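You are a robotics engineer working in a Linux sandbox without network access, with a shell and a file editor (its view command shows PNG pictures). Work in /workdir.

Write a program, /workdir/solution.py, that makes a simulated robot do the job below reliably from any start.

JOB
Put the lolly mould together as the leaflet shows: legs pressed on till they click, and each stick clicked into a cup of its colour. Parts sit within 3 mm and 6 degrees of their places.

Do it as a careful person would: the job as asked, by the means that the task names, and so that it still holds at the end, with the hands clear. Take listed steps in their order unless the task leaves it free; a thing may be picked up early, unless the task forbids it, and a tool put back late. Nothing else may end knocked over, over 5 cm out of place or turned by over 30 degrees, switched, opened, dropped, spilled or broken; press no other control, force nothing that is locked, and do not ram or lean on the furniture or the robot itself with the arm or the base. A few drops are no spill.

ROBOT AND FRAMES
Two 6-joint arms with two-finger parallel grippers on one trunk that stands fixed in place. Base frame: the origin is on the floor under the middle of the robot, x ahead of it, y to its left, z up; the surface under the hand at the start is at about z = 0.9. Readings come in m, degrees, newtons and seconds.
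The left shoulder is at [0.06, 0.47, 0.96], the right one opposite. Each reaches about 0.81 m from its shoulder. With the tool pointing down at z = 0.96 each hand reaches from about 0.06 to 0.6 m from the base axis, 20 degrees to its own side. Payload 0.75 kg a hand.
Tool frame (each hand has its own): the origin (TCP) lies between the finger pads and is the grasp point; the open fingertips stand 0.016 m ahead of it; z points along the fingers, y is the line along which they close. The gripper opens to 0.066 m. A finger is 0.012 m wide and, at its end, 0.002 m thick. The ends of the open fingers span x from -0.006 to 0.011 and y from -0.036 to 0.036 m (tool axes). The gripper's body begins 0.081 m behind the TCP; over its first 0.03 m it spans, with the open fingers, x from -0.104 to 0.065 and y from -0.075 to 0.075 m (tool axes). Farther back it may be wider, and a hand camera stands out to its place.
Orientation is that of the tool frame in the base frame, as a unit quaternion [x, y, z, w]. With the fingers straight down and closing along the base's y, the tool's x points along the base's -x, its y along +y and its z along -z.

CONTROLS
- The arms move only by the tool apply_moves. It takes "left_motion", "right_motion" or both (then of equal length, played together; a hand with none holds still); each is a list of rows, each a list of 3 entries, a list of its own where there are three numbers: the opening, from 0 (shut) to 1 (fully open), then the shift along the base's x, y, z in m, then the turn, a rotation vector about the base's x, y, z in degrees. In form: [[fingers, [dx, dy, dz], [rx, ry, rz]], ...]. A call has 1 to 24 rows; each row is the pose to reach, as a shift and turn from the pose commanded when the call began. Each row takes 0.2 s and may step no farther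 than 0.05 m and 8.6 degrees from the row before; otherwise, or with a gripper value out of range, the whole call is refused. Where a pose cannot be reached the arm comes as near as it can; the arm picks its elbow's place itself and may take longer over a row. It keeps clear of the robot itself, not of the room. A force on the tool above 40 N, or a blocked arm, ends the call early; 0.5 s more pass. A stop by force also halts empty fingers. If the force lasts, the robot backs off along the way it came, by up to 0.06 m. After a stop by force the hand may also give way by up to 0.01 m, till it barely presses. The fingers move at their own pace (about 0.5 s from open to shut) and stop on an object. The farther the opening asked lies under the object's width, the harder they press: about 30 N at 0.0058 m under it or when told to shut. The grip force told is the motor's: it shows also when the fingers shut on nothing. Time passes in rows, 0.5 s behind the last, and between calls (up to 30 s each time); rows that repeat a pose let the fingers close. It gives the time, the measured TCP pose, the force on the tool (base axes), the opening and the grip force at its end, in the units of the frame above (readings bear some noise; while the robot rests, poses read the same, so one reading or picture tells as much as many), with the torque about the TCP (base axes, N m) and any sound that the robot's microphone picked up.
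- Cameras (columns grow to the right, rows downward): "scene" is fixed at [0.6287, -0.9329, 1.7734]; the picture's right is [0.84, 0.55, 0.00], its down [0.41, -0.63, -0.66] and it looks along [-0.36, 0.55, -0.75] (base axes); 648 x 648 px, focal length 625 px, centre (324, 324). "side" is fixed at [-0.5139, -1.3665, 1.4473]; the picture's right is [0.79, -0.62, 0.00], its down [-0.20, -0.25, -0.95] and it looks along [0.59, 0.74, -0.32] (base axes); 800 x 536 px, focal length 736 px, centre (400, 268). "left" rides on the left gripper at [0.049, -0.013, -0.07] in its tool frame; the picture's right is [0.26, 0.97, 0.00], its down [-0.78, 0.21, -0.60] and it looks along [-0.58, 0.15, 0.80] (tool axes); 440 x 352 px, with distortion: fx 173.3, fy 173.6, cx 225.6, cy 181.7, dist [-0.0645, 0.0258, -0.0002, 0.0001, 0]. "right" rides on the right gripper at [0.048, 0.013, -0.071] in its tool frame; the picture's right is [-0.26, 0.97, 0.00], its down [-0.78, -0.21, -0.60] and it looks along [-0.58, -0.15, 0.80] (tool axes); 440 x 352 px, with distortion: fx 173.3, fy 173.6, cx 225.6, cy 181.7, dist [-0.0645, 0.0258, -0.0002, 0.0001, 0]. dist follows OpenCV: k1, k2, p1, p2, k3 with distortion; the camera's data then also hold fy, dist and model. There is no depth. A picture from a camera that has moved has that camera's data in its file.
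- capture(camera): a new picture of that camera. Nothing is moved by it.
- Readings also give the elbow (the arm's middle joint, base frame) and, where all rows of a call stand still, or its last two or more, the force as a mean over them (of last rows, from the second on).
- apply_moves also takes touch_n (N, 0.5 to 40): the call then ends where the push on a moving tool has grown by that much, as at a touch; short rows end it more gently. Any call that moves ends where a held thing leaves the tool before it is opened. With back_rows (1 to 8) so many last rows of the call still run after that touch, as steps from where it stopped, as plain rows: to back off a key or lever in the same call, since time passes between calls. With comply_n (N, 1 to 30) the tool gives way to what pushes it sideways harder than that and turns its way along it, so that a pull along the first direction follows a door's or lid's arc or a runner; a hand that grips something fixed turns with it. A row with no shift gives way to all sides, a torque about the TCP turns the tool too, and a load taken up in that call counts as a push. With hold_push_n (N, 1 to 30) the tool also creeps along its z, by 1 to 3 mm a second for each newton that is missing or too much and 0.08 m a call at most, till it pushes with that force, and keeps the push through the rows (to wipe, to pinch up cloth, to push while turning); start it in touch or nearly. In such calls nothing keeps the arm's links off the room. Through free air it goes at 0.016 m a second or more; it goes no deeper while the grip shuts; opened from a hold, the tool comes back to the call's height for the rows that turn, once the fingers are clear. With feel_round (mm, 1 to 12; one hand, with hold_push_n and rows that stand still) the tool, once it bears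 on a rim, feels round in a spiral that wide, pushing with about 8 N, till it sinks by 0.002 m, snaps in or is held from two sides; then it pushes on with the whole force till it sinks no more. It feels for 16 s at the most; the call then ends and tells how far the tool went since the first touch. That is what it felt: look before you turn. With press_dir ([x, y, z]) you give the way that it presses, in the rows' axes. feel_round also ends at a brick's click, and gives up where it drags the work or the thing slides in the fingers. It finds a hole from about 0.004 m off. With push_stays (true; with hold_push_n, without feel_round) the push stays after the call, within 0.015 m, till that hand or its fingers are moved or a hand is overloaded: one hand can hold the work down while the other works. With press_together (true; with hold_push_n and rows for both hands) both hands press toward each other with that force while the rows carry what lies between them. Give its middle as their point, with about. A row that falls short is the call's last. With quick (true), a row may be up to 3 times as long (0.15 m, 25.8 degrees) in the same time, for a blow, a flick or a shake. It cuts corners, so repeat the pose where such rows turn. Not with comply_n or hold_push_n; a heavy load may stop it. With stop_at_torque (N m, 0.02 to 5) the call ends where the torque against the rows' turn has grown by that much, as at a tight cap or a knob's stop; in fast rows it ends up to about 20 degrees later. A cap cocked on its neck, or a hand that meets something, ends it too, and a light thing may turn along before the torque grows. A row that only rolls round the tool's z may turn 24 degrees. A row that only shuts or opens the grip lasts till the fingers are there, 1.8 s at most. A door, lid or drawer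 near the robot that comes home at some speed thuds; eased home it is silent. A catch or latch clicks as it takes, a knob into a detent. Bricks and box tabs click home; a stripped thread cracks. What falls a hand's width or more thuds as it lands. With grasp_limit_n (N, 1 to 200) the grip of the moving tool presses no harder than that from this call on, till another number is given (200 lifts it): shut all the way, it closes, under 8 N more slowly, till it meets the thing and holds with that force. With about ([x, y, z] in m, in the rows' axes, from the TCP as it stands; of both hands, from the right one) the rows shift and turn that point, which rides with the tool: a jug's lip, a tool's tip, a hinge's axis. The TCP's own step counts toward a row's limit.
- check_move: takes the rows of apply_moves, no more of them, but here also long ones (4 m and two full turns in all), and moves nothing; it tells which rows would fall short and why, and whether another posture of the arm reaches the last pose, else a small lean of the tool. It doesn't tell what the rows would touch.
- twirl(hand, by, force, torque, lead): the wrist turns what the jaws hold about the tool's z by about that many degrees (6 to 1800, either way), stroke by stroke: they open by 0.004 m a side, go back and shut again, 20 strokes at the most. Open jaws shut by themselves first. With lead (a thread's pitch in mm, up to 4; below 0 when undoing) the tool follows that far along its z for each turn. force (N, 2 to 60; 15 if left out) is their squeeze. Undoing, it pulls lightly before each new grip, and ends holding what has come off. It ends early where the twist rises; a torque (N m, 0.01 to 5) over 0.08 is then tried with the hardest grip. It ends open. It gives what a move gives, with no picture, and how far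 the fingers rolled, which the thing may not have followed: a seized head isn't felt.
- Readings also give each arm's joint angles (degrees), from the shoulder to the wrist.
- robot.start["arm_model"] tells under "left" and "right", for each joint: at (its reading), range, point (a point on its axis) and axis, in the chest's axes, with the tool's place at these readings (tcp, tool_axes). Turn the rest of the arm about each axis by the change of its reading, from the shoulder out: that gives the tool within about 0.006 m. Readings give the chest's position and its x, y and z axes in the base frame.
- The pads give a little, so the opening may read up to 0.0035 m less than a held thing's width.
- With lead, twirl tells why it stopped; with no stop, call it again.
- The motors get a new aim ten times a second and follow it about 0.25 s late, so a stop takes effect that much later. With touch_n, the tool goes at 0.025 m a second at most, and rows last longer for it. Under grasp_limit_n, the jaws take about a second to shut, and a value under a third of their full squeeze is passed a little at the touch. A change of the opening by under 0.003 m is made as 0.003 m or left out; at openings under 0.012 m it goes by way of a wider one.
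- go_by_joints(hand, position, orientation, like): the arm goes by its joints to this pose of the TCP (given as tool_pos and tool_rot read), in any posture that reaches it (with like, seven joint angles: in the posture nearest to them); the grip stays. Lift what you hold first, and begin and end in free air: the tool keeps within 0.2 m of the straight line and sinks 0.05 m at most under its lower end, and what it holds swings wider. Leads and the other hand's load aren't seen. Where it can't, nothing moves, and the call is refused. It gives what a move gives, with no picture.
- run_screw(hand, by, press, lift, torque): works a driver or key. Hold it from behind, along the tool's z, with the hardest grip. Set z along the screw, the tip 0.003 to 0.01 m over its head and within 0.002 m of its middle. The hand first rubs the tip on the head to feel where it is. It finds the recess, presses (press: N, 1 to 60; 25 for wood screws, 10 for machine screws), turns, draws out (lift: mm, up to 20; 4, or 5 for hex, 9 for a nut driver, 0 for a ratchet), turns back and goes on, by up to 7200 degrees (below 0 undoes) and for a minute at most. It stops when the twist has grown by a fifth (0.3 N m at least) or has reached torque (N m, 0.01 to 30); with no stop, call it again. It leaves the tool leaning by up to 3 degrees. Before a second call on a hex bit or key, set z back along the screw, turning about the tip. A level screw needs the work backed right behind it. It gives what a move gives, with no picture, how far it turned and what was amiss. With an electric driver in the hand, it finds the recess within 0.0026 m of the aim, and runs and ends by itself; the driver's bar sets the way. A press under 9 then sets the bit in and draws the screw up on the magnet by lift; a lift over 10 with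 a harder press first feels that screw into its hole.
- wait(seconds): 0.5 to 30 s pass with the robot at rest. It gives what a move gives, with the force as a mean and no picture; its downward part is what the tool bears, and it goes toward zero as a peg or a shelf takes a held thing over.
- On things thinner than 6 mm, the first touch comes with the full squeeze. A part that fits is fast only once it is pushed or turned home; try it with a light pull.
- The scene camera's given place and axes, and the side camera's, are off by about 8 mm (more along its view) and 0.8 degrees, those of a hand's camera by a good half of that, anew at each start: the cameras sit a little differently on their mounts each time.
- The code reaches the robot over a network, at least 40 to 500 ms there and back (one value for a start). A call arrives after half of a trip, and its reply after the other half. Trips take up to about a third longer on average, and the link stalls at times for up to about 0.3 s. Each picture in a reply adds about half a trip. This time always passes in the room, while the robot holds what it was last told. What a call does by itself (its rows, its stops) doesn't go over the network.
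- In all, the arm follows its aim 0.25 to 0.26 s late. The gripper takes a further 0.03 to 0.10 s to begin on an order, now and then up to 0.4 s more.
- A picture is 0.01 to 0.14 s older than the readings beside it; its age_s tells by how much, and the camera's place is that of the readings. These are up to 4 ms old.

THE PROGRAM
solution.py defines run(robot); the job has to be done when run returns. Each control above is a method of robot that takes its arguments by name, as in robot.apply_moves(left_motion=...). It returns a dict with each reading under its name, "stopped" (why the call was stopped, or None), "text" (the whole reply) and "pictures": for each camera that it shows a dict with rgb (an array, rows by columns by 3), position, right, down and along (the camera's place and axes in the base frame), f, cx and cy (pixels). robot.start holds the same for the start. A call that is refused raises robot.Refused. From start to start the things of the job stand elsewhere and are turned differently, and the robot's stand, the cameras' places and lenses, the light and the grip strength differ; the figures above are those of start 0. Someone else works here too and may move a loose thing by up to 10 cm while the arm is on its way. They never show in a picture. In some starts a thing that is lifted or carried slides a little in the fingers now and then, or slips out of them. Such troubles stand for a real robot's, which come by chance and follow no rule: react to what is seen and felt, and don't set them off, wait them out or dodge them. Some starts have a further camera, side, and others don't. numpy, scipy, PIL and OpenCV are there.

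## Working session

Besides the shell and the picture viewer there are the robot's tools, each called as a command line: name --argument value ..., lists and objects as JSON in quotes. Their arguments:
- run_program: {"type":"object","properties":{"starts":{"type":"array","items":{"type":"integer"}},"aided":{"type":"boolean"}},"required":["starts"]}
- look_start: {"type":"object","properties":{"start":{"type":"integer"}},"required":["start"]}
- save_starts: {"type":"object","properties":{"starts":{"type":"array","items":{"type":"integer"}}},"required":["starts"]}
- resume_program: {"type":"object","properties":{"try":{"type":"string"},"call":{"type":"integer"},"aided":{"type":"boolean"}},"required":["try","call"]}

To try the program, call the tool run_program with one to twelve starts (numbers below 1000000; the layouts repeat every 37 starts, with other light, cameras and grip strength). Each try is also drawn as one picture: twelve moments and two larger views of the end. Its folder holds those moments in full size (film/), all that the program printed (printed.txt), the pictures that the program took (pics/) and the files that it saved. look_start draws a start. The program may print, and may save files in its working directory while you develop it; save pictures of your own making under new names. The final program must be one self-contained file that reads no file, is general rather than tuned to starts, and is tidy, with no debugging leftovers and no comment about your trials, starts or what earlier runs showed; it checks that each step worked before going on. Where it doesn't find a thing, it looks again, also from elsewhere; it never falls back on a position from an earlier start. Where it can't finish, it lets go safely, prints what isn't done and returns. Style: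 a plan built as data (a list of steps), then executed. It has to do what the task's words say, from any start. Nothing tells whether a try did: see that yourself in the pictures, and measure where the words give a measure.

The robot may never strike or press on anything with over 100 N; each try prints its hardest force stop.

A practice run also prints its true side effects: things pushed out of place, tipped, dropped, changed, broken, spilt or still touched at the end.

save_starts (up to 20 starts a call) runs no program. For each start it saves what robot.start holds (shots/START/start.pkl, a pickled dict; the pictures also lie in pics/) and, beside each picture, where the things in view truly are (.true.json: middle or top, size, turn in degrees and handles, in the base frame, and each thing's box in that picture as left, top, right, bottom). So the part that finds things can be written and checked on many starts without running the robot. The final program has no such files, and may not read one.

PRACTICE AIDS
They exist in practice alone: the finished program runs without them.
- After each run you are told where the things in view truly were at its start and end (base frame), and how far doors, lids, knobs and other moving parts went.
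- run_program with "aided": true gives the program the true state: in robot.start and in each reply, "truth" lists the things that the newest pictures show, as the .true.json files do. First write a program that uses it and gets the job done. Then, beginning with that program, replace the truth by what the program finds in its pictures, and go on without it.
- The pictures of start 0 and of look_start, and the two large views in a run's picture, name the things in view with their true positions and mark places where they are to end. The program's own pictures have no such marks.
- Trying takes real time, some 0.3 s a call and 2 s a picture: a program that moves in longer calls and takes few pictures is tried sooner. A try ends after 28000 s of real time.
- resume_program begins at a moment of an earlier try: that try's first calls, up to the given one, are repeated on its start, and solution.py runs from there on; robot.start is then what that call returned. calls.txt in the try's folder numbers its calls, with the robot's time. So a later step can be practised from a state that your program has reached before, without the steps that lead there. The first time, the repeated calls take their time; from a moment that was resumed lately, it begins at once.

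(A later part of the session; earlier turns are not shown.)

```bash
cd /workdir/dev; cat src/l_run.py; cat build.py; cat chaos.py
```

```text
# ---------------------------------------------------------------- the job

class Seating:
    """How a kind of part is fitted. Lengths are in mm, heights count from the seat."""

    def __init__(self, on, z, halts, end, inside, pushes=0, rim=None, vague=None):
        self.on, self.z = on, z     # what bears it, and the seat's height on that
        self.halts = halts          # the heights at which it is lined up, with tolerances
        self.end = end              # how far it is then lowered
        self.inside = inside        # how low it gets only when it is in
        self.pushes = pushes        # how often it is pressed at first, if it has to click
        self.rim = rim              # how high it stands when it has missed by a little
        self.vague = vague          # how well the hand's own camera should tell the seat's place


SEATINGS = {
    "leg": Seating("stand", STAND_FLOOR, [(36, 8), (19, 1.1)], end=7, inside=10.5, pushes=3, rim=13.5, vague=0.4),
    "bar": Seating("stand", STAND_FLOOR + SHOULDER, [(48, 8), (21, 1.1)], end=0, inside=5),
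    "cup": Seating("bar", BAR_TOP - COLLAR, [(75, 3.5), (25, 2.5)], end=2, inside=17, vague=1.0),
    "stick": Seating("cup", CUP_TOP - DISC, [(64, 6), (13, 1.2)], end=0, inside=3.2, pushes=1, rim=5.6, vague=0.45),
}
PUSHES = (23, 27, 32)       # N
# Where to aim (mm beside the seat, in the part's axes) when a part does not go in.
AIMS = [(0, 0), (0, 0), (-1.8, 0), (1.8, 0), (0, 1.8), (0, -1.8), (-3.5, 0), (3.5, 0)]
ATTEMPTS = 8


class Step:
    """One part to fit: its kind, its place along the stand (mm, toward the robot's right) and its colour."""

    def __init__(self, kind, x=0, colour=None):
        self.kind, self.x, self.colour, self.seating = kind, x, colour, SEATINGS[kind]

    def __str__(self):
        return " ".join(filter(None, [self.colour, self.kind, f"at {self.x} mm"]))


# The leaflet's steps. Its colours run from left to right; the holes are filled from the ends inward.
HOLES = sorted(zip(CUP_HOLES, COLOURS * 2), key=lambda hole: -abs(hole[0]))
PLAN = ([Step("leg", x) for x in PEGS[::-1]] + [Step("bar")]
        + [Step(kind, x, colour) for kind in ("cup", "stick") for x, colour in HOLES])


class Job:
    """Carries out the plan's steps and keeps track of those that are done."""

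    def __init__(self, robot):
        self.world = World(robot)
        self.hands = Hands(self.world)
        self.done = {}      # the fitted part for each (kind, x)

    def ready(self, step):
        """Whether what bears the step's part is in place."""
        needs = {"leg": [], "bar": [("leg", x) for x in PEGS], "cup": [("bar", 0)], "stick": [("cup", step.x)]}
        return all(need in self.done for need in needs[step.kind])

    def support(self, step):
        """What bears a step's part, and the seat's pose on it."""
        seating = step.seating
        if seating.on == "cup":
            return self.done["cup", step.x], at(z=seating.z * MM)
        return getattr(self.world, seating.on), at(step.x * MM, 0, seating.z * MM)

    def planner(self, step, part, leeway=True):
        support, local = self.support(step)
        return Planner(self.world, part, support, support.pose @ local, step.seating, leeway)

    def holder(self):
        return next((arm for arm in self.world.arms[::-1] if arm.held), None)

    def candidates(self, step):
        """The part that is in a hand, or else the loose ones that suit the step, from right to left."""
        world, arm = self.world, self.holder()
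        loose = [part for part in world.parts if part not in world.seated and (part.kind, part.colour) == (step.kind, step.colour)]
        if not any(part.known for part in loose):
            world.find(loose[0], world.kit.pose[:3, 3])
        return [arm.held] if arm else sorted((part for part in loose if part.known), key=lambda part: part.pose[1, 3])

    def choose(self, step, parts):
        """A planner and a route for one of some parts. Loose ones that have no route are to be looked at anew."""
        arm = self.holder()
        for leeway, part in product([True] if arm else [False, True], parts):
            planner = self.planner(step, part, leeway)
            route = planner.from_hand(arm) if arm else planner.from_rest()
            if route.cost < np.inf:
                return planner, route
        for part in [] if arm else parts:
            self.world.lose(part)
        raise Failed(f"no {step.kind} can be brought to its place")

    def fetch(self, step):
        """Gets a part for the step into the right hand."""
        parts = self.candidates(step)
        for _ in range(4):
            planner, route = self.choose(step, parts)
            if not self.holder():
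                self.hands.take(route.arm, planner.part, route.grip, route.spin)
            if route.then == "hand over":
                self.hands.hand_over(planner)
            if route.then != "set down":
                return
            self.hands.set_down(route.arm, route.spot)
            parts = [planner.part]
        raise Failed(f"the {planner.part} did not get to the right hand")

    def observe(self, support):
        """Looks at the held part and at what is to bear it. The bar hides that from its own hand, so the other one looks."""
        world, part = self.world, self.world.right.held
        view = self.hands.check_hold(world.right, support)
        if part is world.bar:
            view = world.look(world.left, part)
        trusted, self.hands.doubted = part is self.hands.doubted, part
        if not trusted and not view.fits[part] and view.fits[part].count > 24:
            raise Failed(f"the {part} is not seen in the fingers")
        fits = [result for body, result in view.fits.items() if body is world.stand or body in world.seated]
        if max(result.score for result in fits) < 0.5 and sum(result.count for result in fits) > 40:
            world.lose(world.stand)
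            raise Failed("the stand is not where it was")

    def push_home(self, step, support, target, misses):
        """Lowers the lined-up part and presses it if it has to click, more readily after misses. Tells whether it is home."""
        world, arm, seating = self.world, self.world.right, step.seating
        part = arm.held
        with suppress(Failed):
            arm.glide(carrying(arm, target(), seating.end), pace=5 * MM, free=False)
        part.loosen(spread([0.3, 3, 0.3], [1, 0.2, 1]), PINCH)
        if part is world.bar:
            world.stand.loosen(spread([0, 0, 0.3], [1, 1, 0]))
            self.observe(world.stand)
        above = part.off(target())[1]
        if seating.pushes and above < (seating.inside + 0.4 * misses) * MM:
            for newtons in PUSHES[:seating.pushes + misses // 3] + (0,):
                if not (arm.clicked and newtons):
                    with suppress(Failed):
                        arm.press(newtons)
        if seating.pushes and not arm.clicked and abs(seating.rim * MM - above) < 4 * MM:       # the rim tells its height
            motion = adjoint(inverse(part.pose)) @ (part.jacobian() - support.jacobian())
            world.estimate.measure(motion[5], seating.rim * MM - above, 0.8 * MM)
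        world.stand.loosen(spread([0, 0, 0.8], [2.5, 2.5, 0]) / (1 if seating.on == "stand" else 2))
        return arm.clicked if seating.pushes else above < seating.inside * MM

    def insert(self, step, support, local):
        """Lines the held part up and pushes it home, feeling round its place if it does not go in."""
        arm = self.world.right
        arm.clicked = False
        for number, aim in enumerate(AIMS):
            def target():
                return support.pose @ local @ at(*np.multiply(aim, MM))
            for index, (height, tolerance) in enumerate(step.seating.halts):
                if index:
                    arm.glide(carrying(arm, target(), height), pace=9 * MM)
                if index or not number:
                    self.hands.line_up(arm, target, height, tolerance, lambda: self.observe(support))
            if self.push_home(step, support, target, number):
                return
        if step.kind in ("leg", "cup"):     # these can be stood up and taken anew
            arm.hold = Grip(step.kind, arm.hold.tool, arm.hold.width, seats=False)
        raise Failed(f"the {arm.held} does not go in")

    def seat(self, step):
        """Fits the part that the right hand holds, lets go of it and notes the step as done."""
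        world, hands, arm = self.world, self.hands, self.world.right
        part, grip = arm.held, arm.hold
        support, local = self.support(step)
        rise, (_, i) = step.seating.halts[0][0], self.planner(step, part).fitting(grip)
        if i is None:
            raise Failed(f"the {part} cannot be fitted with this grip")
        local = local @ grip.spins[i]
        hands.aim = support.pose @ local @ grip.tool
        world.make_way(arm, hands.aim)
        world.travel(arm, carrying(arm, support.pose @ local, rise + 3))
        if part is world.bar:
            world.face(world.left, carry(world.stand.pose, [-0.05, 0, 0.08]), 0.27, slant=36 * DEG)
        try:
            self.insert(step, support, local)
        except Failed:
            arm.glide(raised(arm.tool.pose, max(0, rise * MM - part.off(support.pose @ local)[1])))
            raise
        part.put(support, local, spread(1.5, 1.5))
        with suppress(Failed):
            hands.let_go(arm, grip)
            world.make_way(arm, hands.aim)
        if not step.seating.pushes:
            self.verify(part, support, local)
        part.put(support, local, spread(0.1, 0.3) if part is world.bar else spread(0.5, [0.5, 0.5, 0.3]))
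        self.done[step.kind, step.x] = part
        if step.kind == "leg":
            world.join(part, step.x)
        else:
            world.seated.add(part)

    def verify(self, part, support, local):
        """Sees that a part which does not click has stayed in its place, if need be from farther off too."""
        world, arm = self.world, self.world.right
        for distance in (None, 0.18, 0.26):
            if distance:
                world.inspect(arm, carry(part.pose, part.middle), distance)
            if world.look(arm, part).fits[part]:
                beside, above, tilt = part.off(support.pose @ local)
                if beside < 4.5 * MM and abs(above) < 3.5 * MM and tilt < 5 * DEG:
                    return
        world.lose(part)
        raise Failed(f"the {part} does not sit in its place")

    def perform(self, step):
        """Does one step of the plan, starting over after each trouble. It leaves the hands empty."""
        self.world.setbacks = []
        for _ in range(ATTEMPTS):
            try:
                self.world.survey()
                self.fetch(step)
                self.seat(step)
                return
            except (Failed, ValueError) as trouble:
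                print(f"{step}: {trouble}")
            self.world.setbacks.append(self.hands.aim)
            with suppress(Failed):
                self.hands.sort_out()
        while self.holder():
            self.put_away(step, self.holder())

    def put_away(self, step, arm):
        """Sets down what is still in a hand: on a free spot, or else on what lies below it."""
        planner = self.planner(step, arm.held)
        route = planner.set_down(arm, {arm.hold: 0}, planner.spots(True) + planner.spots(False))
        with suppress(Failed):
            if route.cost < np.inf:
                self.hands.set_down(arm, route.spot)
        if arm.held:
            self.hands.lay_off(arm)


def run(robot):
    job = Job(robot)
    for step in PLAN:
        if job.ready(step):
            job.perform(step)
    for arm in job.world.arms:
        with suppress(Failed):
            job.world.park(arm)
    undone = [str(step) for step in PLAN if (step.kind, step.x) not in job.done]
    print("Not done: " + ", ".join(undone) if undone else "The mould is put together.")
"build.py [final] | [exp=FILE] [resume=RUN:CALL]"
import sys,glob,pickle,zlib,base64,os
d=os.path.dirname(os.path.abspath(__file__))
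src=''.join(open(f).read() for f in sorted(glob.glob(d+'/src/*.py')))
args=dict((a.split('=')+[''])[:2] for a in sys.argv[1:])
if 'final' not in args:
    src+=open(d+'/hook.py').read()
    if 'exp' in args: src+='\n'+open(args['exp']).read()+'\n_EXPERIMENT = experiment\n'
    if 'resume' in args:
        run,n=args['resume'].split(':'); L=pickle.load(open(glob.glob(f'/workdir/runs/{run}*/log.pkl')[0],'rb'))
        st=[e['state'] for e in L if e['kind']=='state' and e['state']['n']==int(n)][-1]
        start=dict(L[0]['reply']); start['pictures']={c:{k:v for k,v in p.items() if k!='rgb'} for c,p in start['pictures'].items()}
        src+='\n_RESUME = %r\n'%base64.b64encode(zlib.compress(pickle.dumps((st,start)))).decode()
open('/workdir/solution.py','w').write(src); compile(src,'s','exec'); print(len(src.split('\n')),'lines')
# development only: self-made mishaps, to practise the recoveries
def experiment(robot):
    import random
    rng = random.Random(int(np.asarray(robot.start['pictures']['left']['rgb']).sum()))
    steps = [(s.kind, s.x) for s in PLAN]; plan = {}
    def shift(): a = rng.uniform(0, 6.28); r = rng.uniform(.04, .08); return r * np.cos(a), r * np.sin(a), rng.uniform(-.2, .2)
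    plan[rng.choice(steps[:3])] = rng.choice([('drop', 'right'), ('drop', 'left'), ('stand', shift())])
    plan[rng.choice(steps[3:9])] = ('drop', rng.choice(['left', 'right']))
    plan[rng.choice(steps[9:])] = ('drop', rng.choice(['left', 'right']))
    plan.setdefault(rng.choice(steps[3:]), ('stand', shift())); _say('PLAN', plan); now = [None]
    def pending(what):
        e = plan.get(now[0]); return e[1] if e and e[0] == what else None
    _wrap(Job, 'perform', lambda self, step: now.__setitem__(0, (step.kind, step.x)))
    def seat(self, step):
        d = pending('stand')
        if d:
            del plan[now[0]]; s = self.world.stand; s.anchor = shifted(s.anchor, [d[0], d[1], 0]) @ at(yaw=d[2]); _say('!! CHAOS    stand belief moved', d)
    _wrap(Job, 'seat', seat)
    follow = Arm.follow
    def follow2(self, path, free=True):
        if pending('drop') == self.hand and self.held and len(path) > 7 and free:
            del plan[now[0]]; k = int(len(path) * rng.uniform(.1, .6)) + 1; follow(self, path[:k], free); _say('!! CHAOS    drop', self.held, self.held.pose[:3, 3] / MM)
            row = lambda g: [g, [0, 0, 0], [0, 0, 0]]
            self.robot.apply_moves(**{self.hand + '_motion': [row(min(1, self.gap / FULL_GAP + .45))] * 4 + [row(0)] * 4})
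            path = path[k:]
        follow(self, path, free)
    Arm.follow = follow2
    _real_run(robot)
```

```bash
cd /workdir/dev; cat src/h_room.py src/i_world.py
```

```text
# ---------------------------------------------------------------- keeping clear

def backed(T, distance):
    """The tool pose T, drawn back along its fingers."""
    return T @ at(z=-distance)


def raised(T, height):
    return at(z=height) @ T


@lru_cache(maxsize=None)
def hand_at(millimetres):
    return Body(Estimate(), "tool", hand_shapes(millimetres * MM))


def hand_with(opening):
    return hand_at(int(round(opening / MM)))


class Room:
    """What is in an arm's way: the counter and some bodies, each with its pose."""

    def __init__(self, placed):
        self.points = np.vstack([carry(T, body.points) for body, T in placed])
        blocks = [shape.planes @ inverse(T) for body, T in placed for shape in body.solids if isinstance(shape, Block)]
        self.planes = np.vstack(blocks)
        self.starts = np.cumsum([0] + [len(planes) for planes in blocks[:-1]])

    def from_blocks(self, points):
        return np.maximum.reduceat(points @ self.planes[:, :3].T + self.planes[:, 3], self.starts, axis=1).min()

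    def gap(self, body, T, counter=True):
        """The distance of a body at pose T from the rest."""
        points = carry(T, body.points)
        gap = min(self.from_blocks(points), points[:, 2].min() - TABLE + 3 * MM if counter else 1.0)
        others = carry(inverse(T), self.points)
        others = others[((others - body.middle) ** 2).sum(1) < (body.radius + 0.05) ** 2]
        return min([gap] + [shape.distance(others).min() for shape in body.solids if len(others)])

    def arm_gap(self, arm, T, opening, angles, held=None):
        forearm = np.linspace(*arm.chain.placed(angles)[0][[2, 4]], 8)
        gap = min(self.gap(hand_with(opening), T), self.from_blocks(forearm) - 40 * MM)
        return min(gap, self.gap(held, T @ held.local)) if held else gap


def strain(angles, margin):
    """How awkward postures are; infinite where they cannot be taken."""
    cost = (np.maximum(0, 15 - margin / DEG) / 8) ** 2 + (angles[..., 3] / (60 * DEG)) ** 2 + (angles[..., 5] / (130 * DEG)) ** 2
    return np.where(margin > 2 * DEG, cost, np.inf)


def crowding(gap, wanted=12 * MM, leeway=0):
    return (3 * max(0, 1 - gap / wanted)) ** 2 if gap + leeway > 0.25 * wanted else np.inf


def cheapest(costs, extra, tries=12):
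    """The least total of costs[i] + extra(i) and its index; extra is slow and never negative."""
    best = (np.inf, None)
    for i in np.argsort(costs)[:tries]:
        if costs[i] >= best[0]:
            break
        best = min(best, (costs[i] + extra(i), i), key=lambda pair: pair[0])
    return best


def within_reach(arm, T):
    """T, drawn toward the shoulder as far as it takes to reach it."""
    for _ in range(15):
        if arm.chain.solve(T)[1] > 0:
            break
        T = shifted(T, 10 * MM * unit((arm.chain.shoulder - T[:3, 3]) * [1, 1, 0]))
    return T


# Ways to leave a pose and to arrive at one: how far the tool is raised, and drawn back along its fingers.
DETOURS = [(0, 0), (0.025, 0), (0.05, 0), (0.01, 0.06), (0.08, 0), (0.12, 0), (0.04, 0.12), (0.18, 0), (0.12, 0.15)]
LOTS = np.random.default_rng(0)


def ways(arm, start, goal):
    """Lists of poses that lead to a goal: the plain ones first, then some that pass a pose drawn by lot."""
    def halves(detours):
        return [[T, within_reach(arm, raised(backed(T, back), rise))] if rise else [T]
                for T, (rise, back) in zip((start, goal), detours)]
    plain = sorted(product(DETOURS, repeat=2), key=np.sum)
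    for first, last in map(halves, plain):
        yield first + last[::-1]
    for first, last in map(halves, LOTS.choice(plain, 400)):
        T = blend(first[-1], last[-1], LOTS.uniform(0.1, 0.9)) @ pose(rot(LOTS.normal(0, 15 * DEG, 3)))
        T = shifted(T, LOTS.normal(0.04 * UP, 0.05))
        if T[0, 3] > 0.15 and arm.chain.solve(T)[1] > 0:
            yield first + [T] + last[::-1]


def free_path(arm, room, goal):
    """Joint angles, row by row, that take the arm to a pose clear of everything, slowly where it is tight; or None."""
    start, opening = arm.tool.pose, max(arm.gap, arm.opening)

    def gap_at(angles):
        T = arm.chain.placed(angles)[2]
        return room.arm_gap(arm, T, opening, angles, arm.held), T
    ends = [gap_at(arm.chain.solve(T)[0]) for T in (start, goal)]
    for vias in ways(arm, start, goal):
        course = CourseOf(arm.chain.solve(np.array(vias))[0])
        marks, s = [], 0.0
        gap, T = ends[0]
        while s < len(vias) - 1:
            ahead = inverse(T) @ arm.chain.placed(course(s + 0.01))[2]
            rate = max(np.linalg.norm(ahead[:3, 3]) / np.clip(5 * MM + 0.6 * gap, 8 * MM, 32 * MM),
                       np.linalg.norm(rotvec(ahead)) / (5.5 * DEG), 0.005)
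            s = min(s + 0.01 / rate, np.floor(s) + 1)
            gap, T = gap_at(course(s))
            if gap < min([22 * MM] + [min(0.7 * end, end - 2 * MM) + 0.25 * np.linalg.norm((T - E)[:2, 3]) for end, E in ends]):
                break
            marks.append(s)
        else:
            readings = [arm.tool.anchor] + [arm.tool.reading_for(T) for T in vias[1:]]
            return list(map(CourseOf(arm.chain.solve(np.array(readings))[0]), marks))
    return None


class CourseOf:
    """Joint angles along straight pieces between postures; piece k runs from k to k + 1."""

    def __init__(self, postures):
        self.postures = postures

    def __call__(self, s):
        k = min(int(s), len(self.postures) - 2)
        return self.postures[k] + (s - k) * (self.postures[k + 1] - self.postures[k])


# ---------------------------------------------------------------- finding things

DOWN = pose(np.diag([-1.0, 1.0, -1.0]))

# The two rims (r, z in mm) on which a round part lies when it is on its side.
RIMS = {"cup": [((10.1, 3.6), (17.8, 64.6))], "leg": [((12, 4.8), (9.1, SHOULDER))],
        "stick": [((19.4, 55.2), (7.5, 91.8)), ((3.3, 1.5), (19.4, DISC))]}

# Where to look for parts, in the kit's frame (mm), and the part of the counter where they may be.
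LOOKOUTS = [(60, 70), (-90, 70), (20, 190), (320, 20), (440, 160), (250, 130), (480, 20), (-60, -30), (120, -30), (570, 110)]
WORK_AREA = np.array([(-240, -110), (660, 245)])

# How far a thing may have moved unseen: as a rule, and now and then. Slides are in the tool's axes.
SLIDES = [spread([0.1, 0.3, 0.1], [0.3, 0.05, 0.3]), spread([1.5, 8, 1.5], [5, 0.5, 5]), spread([3, 20, 3], [8, 1, 8])]
NUDGES = [spread(0.1, [0.2, 0.2, 0.1]), spread([3, 3, 8], [7, 7, 2])]
DRAGS = [spread([0, 0, 0.05], [0.2, 0.2, 0]), spread([0, 0, 1.5], [5, 5, 0])]


def leaning(heading, lean):
    """The tool's turn with its fingers leaning from straight down toward a heading."""
    return at(yaw=heading) @ pose(rot([0, -lean, 0])) @ DOWN


def parking(arm):
    """Where a hand waits, out of the other one's way."""
    return at(0.27, 0.33 * arm.side, TABLE + 0.24) @ leaning(-0.5 * arm.side, 0.15)


def tipped(kind, tilt):
    """A round part with its top tipped toward x and its middle over the origin, touching the ground."""
    R = rot([0, tilt, 0])
    lowest = min(z * np.cos(tilt) - r * np.sin(tilt) for r, z in PROFILES[kind]) * MM
    return pose(R, -(R @ [0, 0, 45 * MM]) * [1, 1, 0] - lowest * UP)


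def lying(kind):
    return [tipped(kind, np.pi / 2 - np.arctan2(r1 - r0, z1 - z0)) for (r0, z0), (r1, z1) in RIMS[kind]]


def rest_poses(kind, propped=False):
    """The ways in which a part can rest at the origin: on a level surface, or propped against something."""
    if kind == "bar":
        return [at(yaw=yaw * DEG) for yaw in range(-180, 0, 5)]
    if propped and kind != "leg":
        return [at(yaw=yaw) @ tipped(kind, tilt) for tilt in np.arange(0, 181, 18) * DEG
                for yaw in np.linspace(0, 2 * np.pi, 1 + int(20 * np.sin(tilt)), endpoint=False)]
    return [np.eye(4)] * (kind != "stick") + [at(yaw=yaw * DEG) @ T for T in lying(kind) for yaw in range(0, 360, 15)]


def in_work_area(spot, margin=0):
    return (spot > WORK_AREA[0] - margin).all() and (spot < WORK_AREA[1] + margin).all()


def far_from(spot, others):
    return all(np.hypot(*np.subtract(spot, other)) > 45 for other in others)


def grid(xs, ys, step):
    return np.array([(x, y, 0.0) for x in np.arange(xs[0], xs[1] + step / 2, step) for y in np.arange(ys[0], ys[1] + step / 2, step)])


class World:
    """The robot's picture of its work, and the looking that keeps it true."""

    def __init__(self, robot):
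        self.estimate = Estimate()
        self.arms = self.left, self.right = [Arm(robot, self.estimate, hand) for hand in HANDS]
        self.left.pair = self.right.pair = self.arms
        self.kit = Body(self.estimate, "kit", kit_shapes())
        self.surroundings = Body(self.estimate, "surroundings", surrounding_shapes())
        self.stand = Body(self.estimate, "stand", stand_shapes())
        kinds = [("bar", None), ("leg", None), ("leg", None)] + [(k, c) for k in ("stick", "cup") for c in COLOURS * 2]
        self.parts = [Body(self.estimate, kind, part_shapes(kind, colour), colour) for kind, colour in kinds]
        self.bar = self.parts[0]
        self.seated = set()
        self.lost = {}          # things that are to be looked for, each with the point where it last was
        self.hints = []         # colours that have shown without a part to explain them, each with its spot
        self.setbacks = []      # tool poses at which the present step has gone wrong

    def bodies(self):
        return [body for body in [self.left.tool, self.right.tool, self.kit, self.surroundings, self.stand] + self.parts if body.known]

    def room(self, *without):
        return Room([(body, body.pose) for body in self.bodies() if body not in without])

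    def other(self, arm):
        return self.right if arm is self.left else self.left

    def lose(self, body):
        """Notes that a thing has to be looked for. Till the stand is found, its old place is kept clear of."""
        self.lost[body] = carry(body.pose, body.middle)
        body.known = body is self.stand

    def join(self, leg, x):
        """A leg that has clicked onto the peg at x (mm) counts as a piece of the stand."""
        self.parts.remove(leg)
        self.stand.reshape(self.stand.shapes + part_shapes("leg", "pale", x, STAND_FLOOR))

    def in_kit(self, point):
        """A point's place on the level, in the kit's frame (mm)."""
        return carry(inverse(self.kit.pose), point)[:2] / MM

    def ground(self, point):
        """The height of what a thing would rest on at this point."""
        x, y = self.in_kit(point)
        if abs(x) < 210 and -31 < y < 153:
            return TABLE + (KIT_TOP if y > 31 else KIT_PLATE) * MM
        x, y, _ = np.abs(carry(inverse(self.stand.pose), point) / MM)
        return TABLE + (STAND_FLOOR * MM if self.stand.known and x < 165 and y < 42 else 0)

    # ------------------------------------------------------------ getting about

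    def travel(self, arm, goal):
        """Goes to a pose by a free way. If there is none, the other hand makes room, unless it holds something."""
        other = self.other(arm)
        if self.try_travel(arm, goal):
            return
        if other.held or not self.try_travel(other, parking(other)) or not self.try_travel(arm, goal):
            raise Failed(f"no free way for the {arm.hand} arm")

    def try_travel(self, arm, goal):
        path = free_path(arm, self.room(arm.tool, arm.held), goal) if arm.miss(goal) > 2 * MM else []
        if path:
            arm.follow(path)
            if arm.held:
                arm.held.loosen(spread([0.3, 2, 0.3], [1.5, 0.2, 1.5]), PINCH)
        return path is not None

    def park(self, arm):
        if arm.side * arm.tool.pose[1, 3] < 0.28 or arm.tool.pose[2, 3] < TABLE + 0.2:
            self.try_travel(arm, parking(arm))

    def make_way(self, arm, goal):
        """Takes the other hand away if it is near the pose where this one is to work, or on the wrong side of it."""
        other, along = self.other(arm), [(0, 0, 0), (0, 0, -0.15)]
        load = carry(arm.held.local, arm.held.points) if arm.held else along
        apart = carry(other.tool.pose, along)[:, None, :2] - carry(goal, np.vstack([along, load]))[:, :2]
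        if np.linalg.norm(apart, axis=2).min() < 0.28 or (other.side * apart[..., 1]).min() < 0.1:
            self.park(other)

    def face(self, arm, point, distance, slant=0):
        """Goes where the camera has the point ahead of the fingers, which lean by about slant. Tells whether it could."""
        radial = np.arctan2(*(point - arm.chain.shoulder)[1::-1])
        options = list(product(radial * np.array([0, 0.5, 1, 1.4]), np.arange(-10, 56, 13) * DEG, (1, 1.2, 1.45)))
        sight = unit(np.array([-0.15, 0.05 * arm.side, 1]))
        tools = np.array([at(*point) @ leaning(heading, lean) @ at(*(-arm.camera.local[:3, 3] - sight * distance * scale))
                          for heading, lean, scale in options])
        angles, margin = arm.chain.solve(tools)
        costs = strain(angles, margin) + [(heading - radial * bool(slant)) ** 2 + ((lean - slant) / (25 * DEG)) ** 2 + 8 * (scale - 1)
                                          for heading, lean, scale in options]
        room = self.room(arm.tool, arm.held)
        if not arm.held:
            arm.opening = FULL_GAP
        for _ in range(4):
            _, i = cheapest(costs, lambda i: crowding(room.arm_gap(arm, tools[i], FULL_GAP, angles[i], arm.held), 55 * MM), 40)
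            if i is None or self.try_travel(arm, tools[i]):
                return i is not None
            costs[i] = np.inf
        return False

    def inspect(self, arm, point, distance=0.24):
        """Goes to look at a point; gives the picture, or None if there is no place to look from."""
        self.make_way(arm, at(*point) @ DOWN)
        return self.look(arm) if self.face(arm, point, distance) else None

    # ------------------------------------------------------------ single pictures

    def fit(self, view, arm, body, limit=30):
        return fit(view, arm.camera, body, self.bodies(), limit)

    def track(self, view, arm, body):
        """Lays a body on a picture, allowing for ever larger motions till it suits well; keeps the best fit."""
        mover, slacks, pivot = body, NUDGES, carry(body.local, body.middle)
        if isinstance(body.parent, Tool):
            slacks, pivot = SLIDES, PINCH
        elif body is self.stand or body in self.seated:
            mover, slacks, pivot = self.stand, DRAGS, None
        start = kept = self.estimate.saved()
        best = None
        for level, sigma in enumerate(slacks):
            self.estimate.restore(start)
            mover.loosen(sigma, pivot)
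            result = self.fit(view, arm, body, 30 + 15 * level)
            if best is None or result and result.hits > 24 and result.merit > (best.merit if best else 0) + 6 + result.count / 12:
                best, kept = result, self.estimate.saved()
            if best.count < 24 or best and best.score > 0.85 and best.surprise < 3.5:
                break
        self.estimate.restore(kept)
        view.fits[body] = best
        return best

    def look(self, arm, *parts):
        """Takes a picture and lays on it the large things, which tell where the camera is, the held part and some others."""
        view = arm.capture()
        large = [body for body in (self.bar, self.stand, self.kit) if body.known and not isinstance(body.parent, Tool)]
        large.sort(key=lambda body: -Outline(view, arm.camera, body, self.bodies()).count)
        for body in large + [arm.held] + list(parts):
            if body is self.kit or body is self.bar and body.parent is self.kit and body not in parts:
                view.fits[body] = self.fit(view, arm, body)
            elif body and body not in view.fits:
                self.track(view, arm, body)
        return view

    def colouring(self, view, arm, part):
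        """The share of a part that is in sight, and the share of that which has the part's colour, if it has one."""
        points = part.middle + (part.points - part.middle) * [0.6, 0.6, 0.92]
        index = in_sight(view, arm.camera, part, points, [body for body in self.bodies() if body is not part])
        pixels = view.project(carry(inverse(arm.camera.pose) @ part.pose, points[index]))
        return len(index) / len(points), view.shows(part.colour, pixels) if len(index) and part.colour else 0.0

    def unexplained(self, view, arm, colour):
        """Where the picture shows a colour outside the known parts."""
        mask = np.uint8(view.masks[colour])
        for part in self.parts:
            seen = carry(inverse(arm.camera.pose) @ part.pose, part.points)
            if part.known and part.colour == colour and seen[:, 2].min() > 0.01:
                hull = cv2.convexHull(np.int32(view.project(seen)))
                cv2.polylines(cv2.fillConvexPoly(mask, hull, 0), [hull], True, 0, 5)
        return mask

    def likeliest(self, view, arm, body, seeds, span):
        """The few poses that suit a picture best, of those that lie up to span from the seeds on the level."""
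        ranked = []
        for seed in seeds:
            body.put(None, seed, spread(0, 0))
            outline = Outline(view, arm.camera, body, [self.left.tool, self.right.tool], spacing=4)
            if outline.count >= 12:
                some = slice(None, None, max(1, outline.count // 50))
                shifts = grid((-span, span), (-span, span), 2 * np.linalg.norm(seed[:3, 3] - arm.camera.pose[:3, 3]) / view.focal[0])
                pixels = view.project(carry(outline.to_camera, outline.points[some] + shifts[:, None]))
                scores = view.agreement(pixels, outline.normals[some], outline.looks[some], 1.2) * outline.count / (outline.count + 15)
                ranked.append((scores.max(), shifted(seed, shifts[scores.argmax()])))
        return [T for _, T in sorted(ranked, key=lambda pair: -pair[0])[:6 + len(seeds) // 40]]

    def search(self, view, arm, seeds, span, sigma, suits=lambda body, result: result.score > 0.72):
        """Looks for one of some missing bodies, each given with its seeds. Notes the one that suits best, if any."""
        saved, best = self.estimate.saved(), (0, None)
        for body in seeds:
            before = body.parent, body.anchor, body.known
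            for T in self.likeliest(view, arm, body, seeds[body], span):
                body.put(None, T, sigma, pivot=carry(T, body.middle))
                result = self.fit(view, arm, body, limit=8)
                if result and result.hits >= MIN_HITS[body.kind] and result.merit > best[0] and suits(body, result):
                    best = (result.merit, body, T, self.estimate.saved())
                self.estimate.restore(saved)
            self.estimate.restore(saved)
            body.parent, body.anchor, body.known = before
        if best[1]:
            _, body, T, saved = best
            body.parent, body.anchor, body.known = None, T, True
            self.estimate.restore(saved)
        return best[1]

    def search_near(self, view, arm, parts, points, span, propped, patch=None):
        """Looks for a loose part round some points, in each way that it can rest. A coloured one has to fill a patch of pixels."""
        def suits(part, result):
            if not in_work_area(self.in_kit(carry(part.pose, part.middle))):
                return False
            if propped and (result.hits < 35 or props.gap(part, part.pose, False) > 10 * MM):
                return False
            visible, coloured = self.colouring(view, arm, part)
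            if part.colour:
                return visible > 0.6 and coloured > 0.82 and self.unexplained(view, arm, part.colour)[patch].mean() < 0.13
            return visible > 0.6 and result.score > (0.72 if part is self.bar else 0.85)
        props = self.room(self.left.tool, self.right.tool, self.surroundings)
        places = [at(point[0], point[1], self.ground(point)) for point in points]
        seeds = {part: [place @ rest for place in places for rest in rest_poses(part.kind, propped)] for part in parts}
        sigma = spread(8, [15, 15, 12]) if propped else spread([2.5, 2.5, 8], [15, 15, 1.5])
        return self.search(view, arm, seeds, span, sigma, suits)

    def fill_kit(self, view, arm):
        """Notes which parts stand in the kit's own places."""
        places = [("leg", at(x * MM, y * MM, KIT_PLATE * MM)) for x, y in KIT_LEGS]
        places += [(kind, at(x * MM, y * MM, KIT_SOCKET * MM)) for kind, y in KIT_ROWS.items() for x in KIT_SLOTS]
        for kind, place in places:
            T = self.kit.pose @ place
            if any(part.known and np.linalg.norm(part.pose[:3, 3] - T[:3, 3]) < 15 * MM for part in self.parts):
                continue
            pixels = view.project(carry(inverse(arm.camera.pose) @ T, np.outer(np.linspace(55, 75, 5) * MM, UP)))
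            colour = None if kind == "leg" else max(COLOURS, key=lambda c: view.shows(c, pixels))
            part = next((p for p in self.parts if not p.known and (p.kind, p.colour) == (kind, colour)), None)
            if part:
                saved = self.estimate.saved()
                part.put(self.kit, place, spread(0.7, [0.5, 0.5, 0.3]))
                visible, coloured = self.colouring(view, arm, part) if colour else (0, 0)
                result = self.fit(view, arm, part)
                if colour:
                    part.known = visible > 0.45 and coloured > 0.7 and result.score > 0.4
                else:
                    part.known = bool(result) and result.hits >= MIN_HITS[kind]
                if not part.known:
                    self.estimate.restore(saved)

    def patches(self, view, arm, colour):
        """The unexplained patches of a colour over the work area: their pixels, and the points that they show."""
        _, labels, stats, middles = cv2.connectedComponentsWithStats(self.unexplained(view, arm, colour))
        eye = arm.camera.pose[:3, 3]
        for label in 1 + np.argsort(-stats[1:, cv2.CC_STAT_AREA])[:12]:
            ray = arm.camera.pose[:3, :3] @ view.rays(middles[label])
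            depth = (TABLE + 30 * MM - eye[2]) / min(ray[2], -1e-3)
            area = stats[label, cv2.CC_STAT_AREA] * (depth / view.focal[0] / MM) ** 2
            if area > 250 and in_work_area(self.in_kit(eye + ray * depth), 20):
                yield labels == label, eye + ray * depth

    def in_full_view(self, view, arm, patch, point):
        """Whether a patch is near, and cut by neither the fingers nor the picture's border."""
        rim = np.argwhere(cv2.dilate(np.uint8(patch), np.ones((7, 7))) > patch)[::5, ::-1]
        depth = carry(inverse(arm.camera.pose), point)[2]
        clear = in_sight(view, arm.camera, arm.camera, view.rays(rim) * depth, [arm.tool])
        return np.linalg.norm(point - arm.camera.pose[:3, 3]) < 0.38 and len(clear) > 0.93 * len(rim)

    def scan(self, view, arm, propped=False):
        """Looks through a picture for the missing parts: in the kit, and wherever their colours show."""
        self.fill_kit(view, arm)
        for colour in COLOURS:
            for patch, point in self.patches(view, arm, colour):
                missing = {part.kind: part for part in self.parts if not part.known and part.colour == colour}.values()
                ways = (False, True)[:1 + propped] if self.in_full_view(view, arm, patch, point) else ()
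                if missing and not any(self.search_near(view, arm, missing, [point], 30 * MM, tilted, patch) for tilted in ways):
                    self.hints.append((colour, self.in_kit(point)))

    # ------------------------------------------------------------ looking round

    def find_large(self, arm, body, middle, height):
        """Finds the bar or the stand, which lie across the robot's front, somewhere round a point."""
        for dx, dy in ((0, 0), (0.08, 0), (-0.05, 0.08), (-0.05, -0.08), (0.12, 0.08), (0.12, -0.08)):
            point = np.array([middle[0] + dx, middle[1] + dy, TABLE])
            view = self.inspect(arm, point, 0.32)
            seeds = [at(x, y, height, yaw * DEG) for x, y, _ in grid((-0.1, 0.1), (-0.08, 0.08), 0.1) + point
                     for yaw in range(-126, -53, 4)]
            if view and self.search(view, arm, {body: seeds}, 0.055, spread([0.1, 0.1, 4], [20, 20, 0.3])):
                return view
        raise Failed(f"the {body} was not found")

    def find_kit(self):
        """Finds the kit by the bar that lies in it, and notes what stands in it."""
        arm = self.left
        view = self.find_large(arm, self.bar, (0.37, 0.17), TABLE + KIT_BED * MM)
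        self.kit.put(None, at(*self.bar.pose[:2, 3], TABLE, yaw_of(self.bar.pose)), spread([0.05, 0.05, 4], [20, 20, 0.2]))
        self.bar.put(self.kit, at(z=KIT_BED * MM), spread([0.1, 0.1, 0.2], [1, 0.7, 0.2]))
        self.surroundings.put(self.kit, np.eye(4), spread(0, 0))
        self.fit(view, arm, self.bar, limit=6)
        self.fit(view, arm, self.kit)
        self.scan(view, arm)

    def find_mould(self):
        """Finds the stand anew. What it bears counts as pieces of it meanwhile."""
        own = self.stand.shapes
        for part in self.seated:
            x, _, z = carry(inverse(self.stand.pose), part.pose[:3, 3]) / MM
            self.stand.reshape(self.stand.shapes + part_shapes(part.kind, part.colour, x, z))
            part.known = False
        try:
            self.find_large(self.right, self.stand, self.lost[self.stand], TABLE)
            del self.lost[self.stand]
        finally:
            self.stand.reshape(own)
            for part in self.seated:
                part.known = True

    def survey(self):
        """Finds the kit, the stand and the parts, as far as they are not known or have been lost."""
        if not self.kit.known:
            self.find_kit()
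        if not self.stand.known:
            self.scan(self.find_large(self.right, self.stand, carry(self.kit.pose, [0.41, 0.05, 0]), TABLE), self.right)
            self.hunt(self.parts, LOOKOUTS, False)
        if self.stand in self.lost:
            self.find_mould()
        for part in list(self.lost):
            self.find(part, self.lost.pop(part))

    def hunt(self, wanted, lookouts, propped):
        """Looks from place to place till the wanted parts are found; first where their colours have shown."""
        visited = []
        while not all(part.known for part in wanted):
            colours = {part.colour for part in wanted if not part.known}
            spots = [spot for colour, spot in self.hints if colour in colours and far_from(spot, [
                self.in_kit(carry(part.pose, part.middle)) for part in self.parts if part.known and part.colour == colour])]
            spots += [spot + (60 if spot[0] < 160 else -60, 0) for spot in spots]
            spot = next((spot for spot in spots + list(lookouts) if far_from(spot, visited)), None)
            if spot is None:
                break
            visited.append(spot)
            arm, point = self.left if spot[0] < 220 else self.right, carry(self.kit.pose, np.r_[spot, 30] * MM)
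            view = self.inspect(arm, point)
            if view:
                self.scan(view, arm, propped)
                for part, tilted in product(wanted, (False, True)):
                    if propped and not part.colour and not part.known:
                        self.search_near(view, arm, [part], point + grid((-0.08, 0.08), (-0.08, 0.08), 0.08), 42 * MM, tilted)
        self.hints = []

    def find(self, part, point):
        """Looks for a part that has been moved or has fallen: near a point, round about it, then all over."""
        spot = self.in_kit(point)
        around = [spot + shift for shift in ((0, 0), (-80, 0), (80, 0), (0, 80), (0, -70))]
        self.hunt([part], around + sorted(LOOKOUTS, key=lambda lookout: np.hypot(*(lookout - spot))), True)
```

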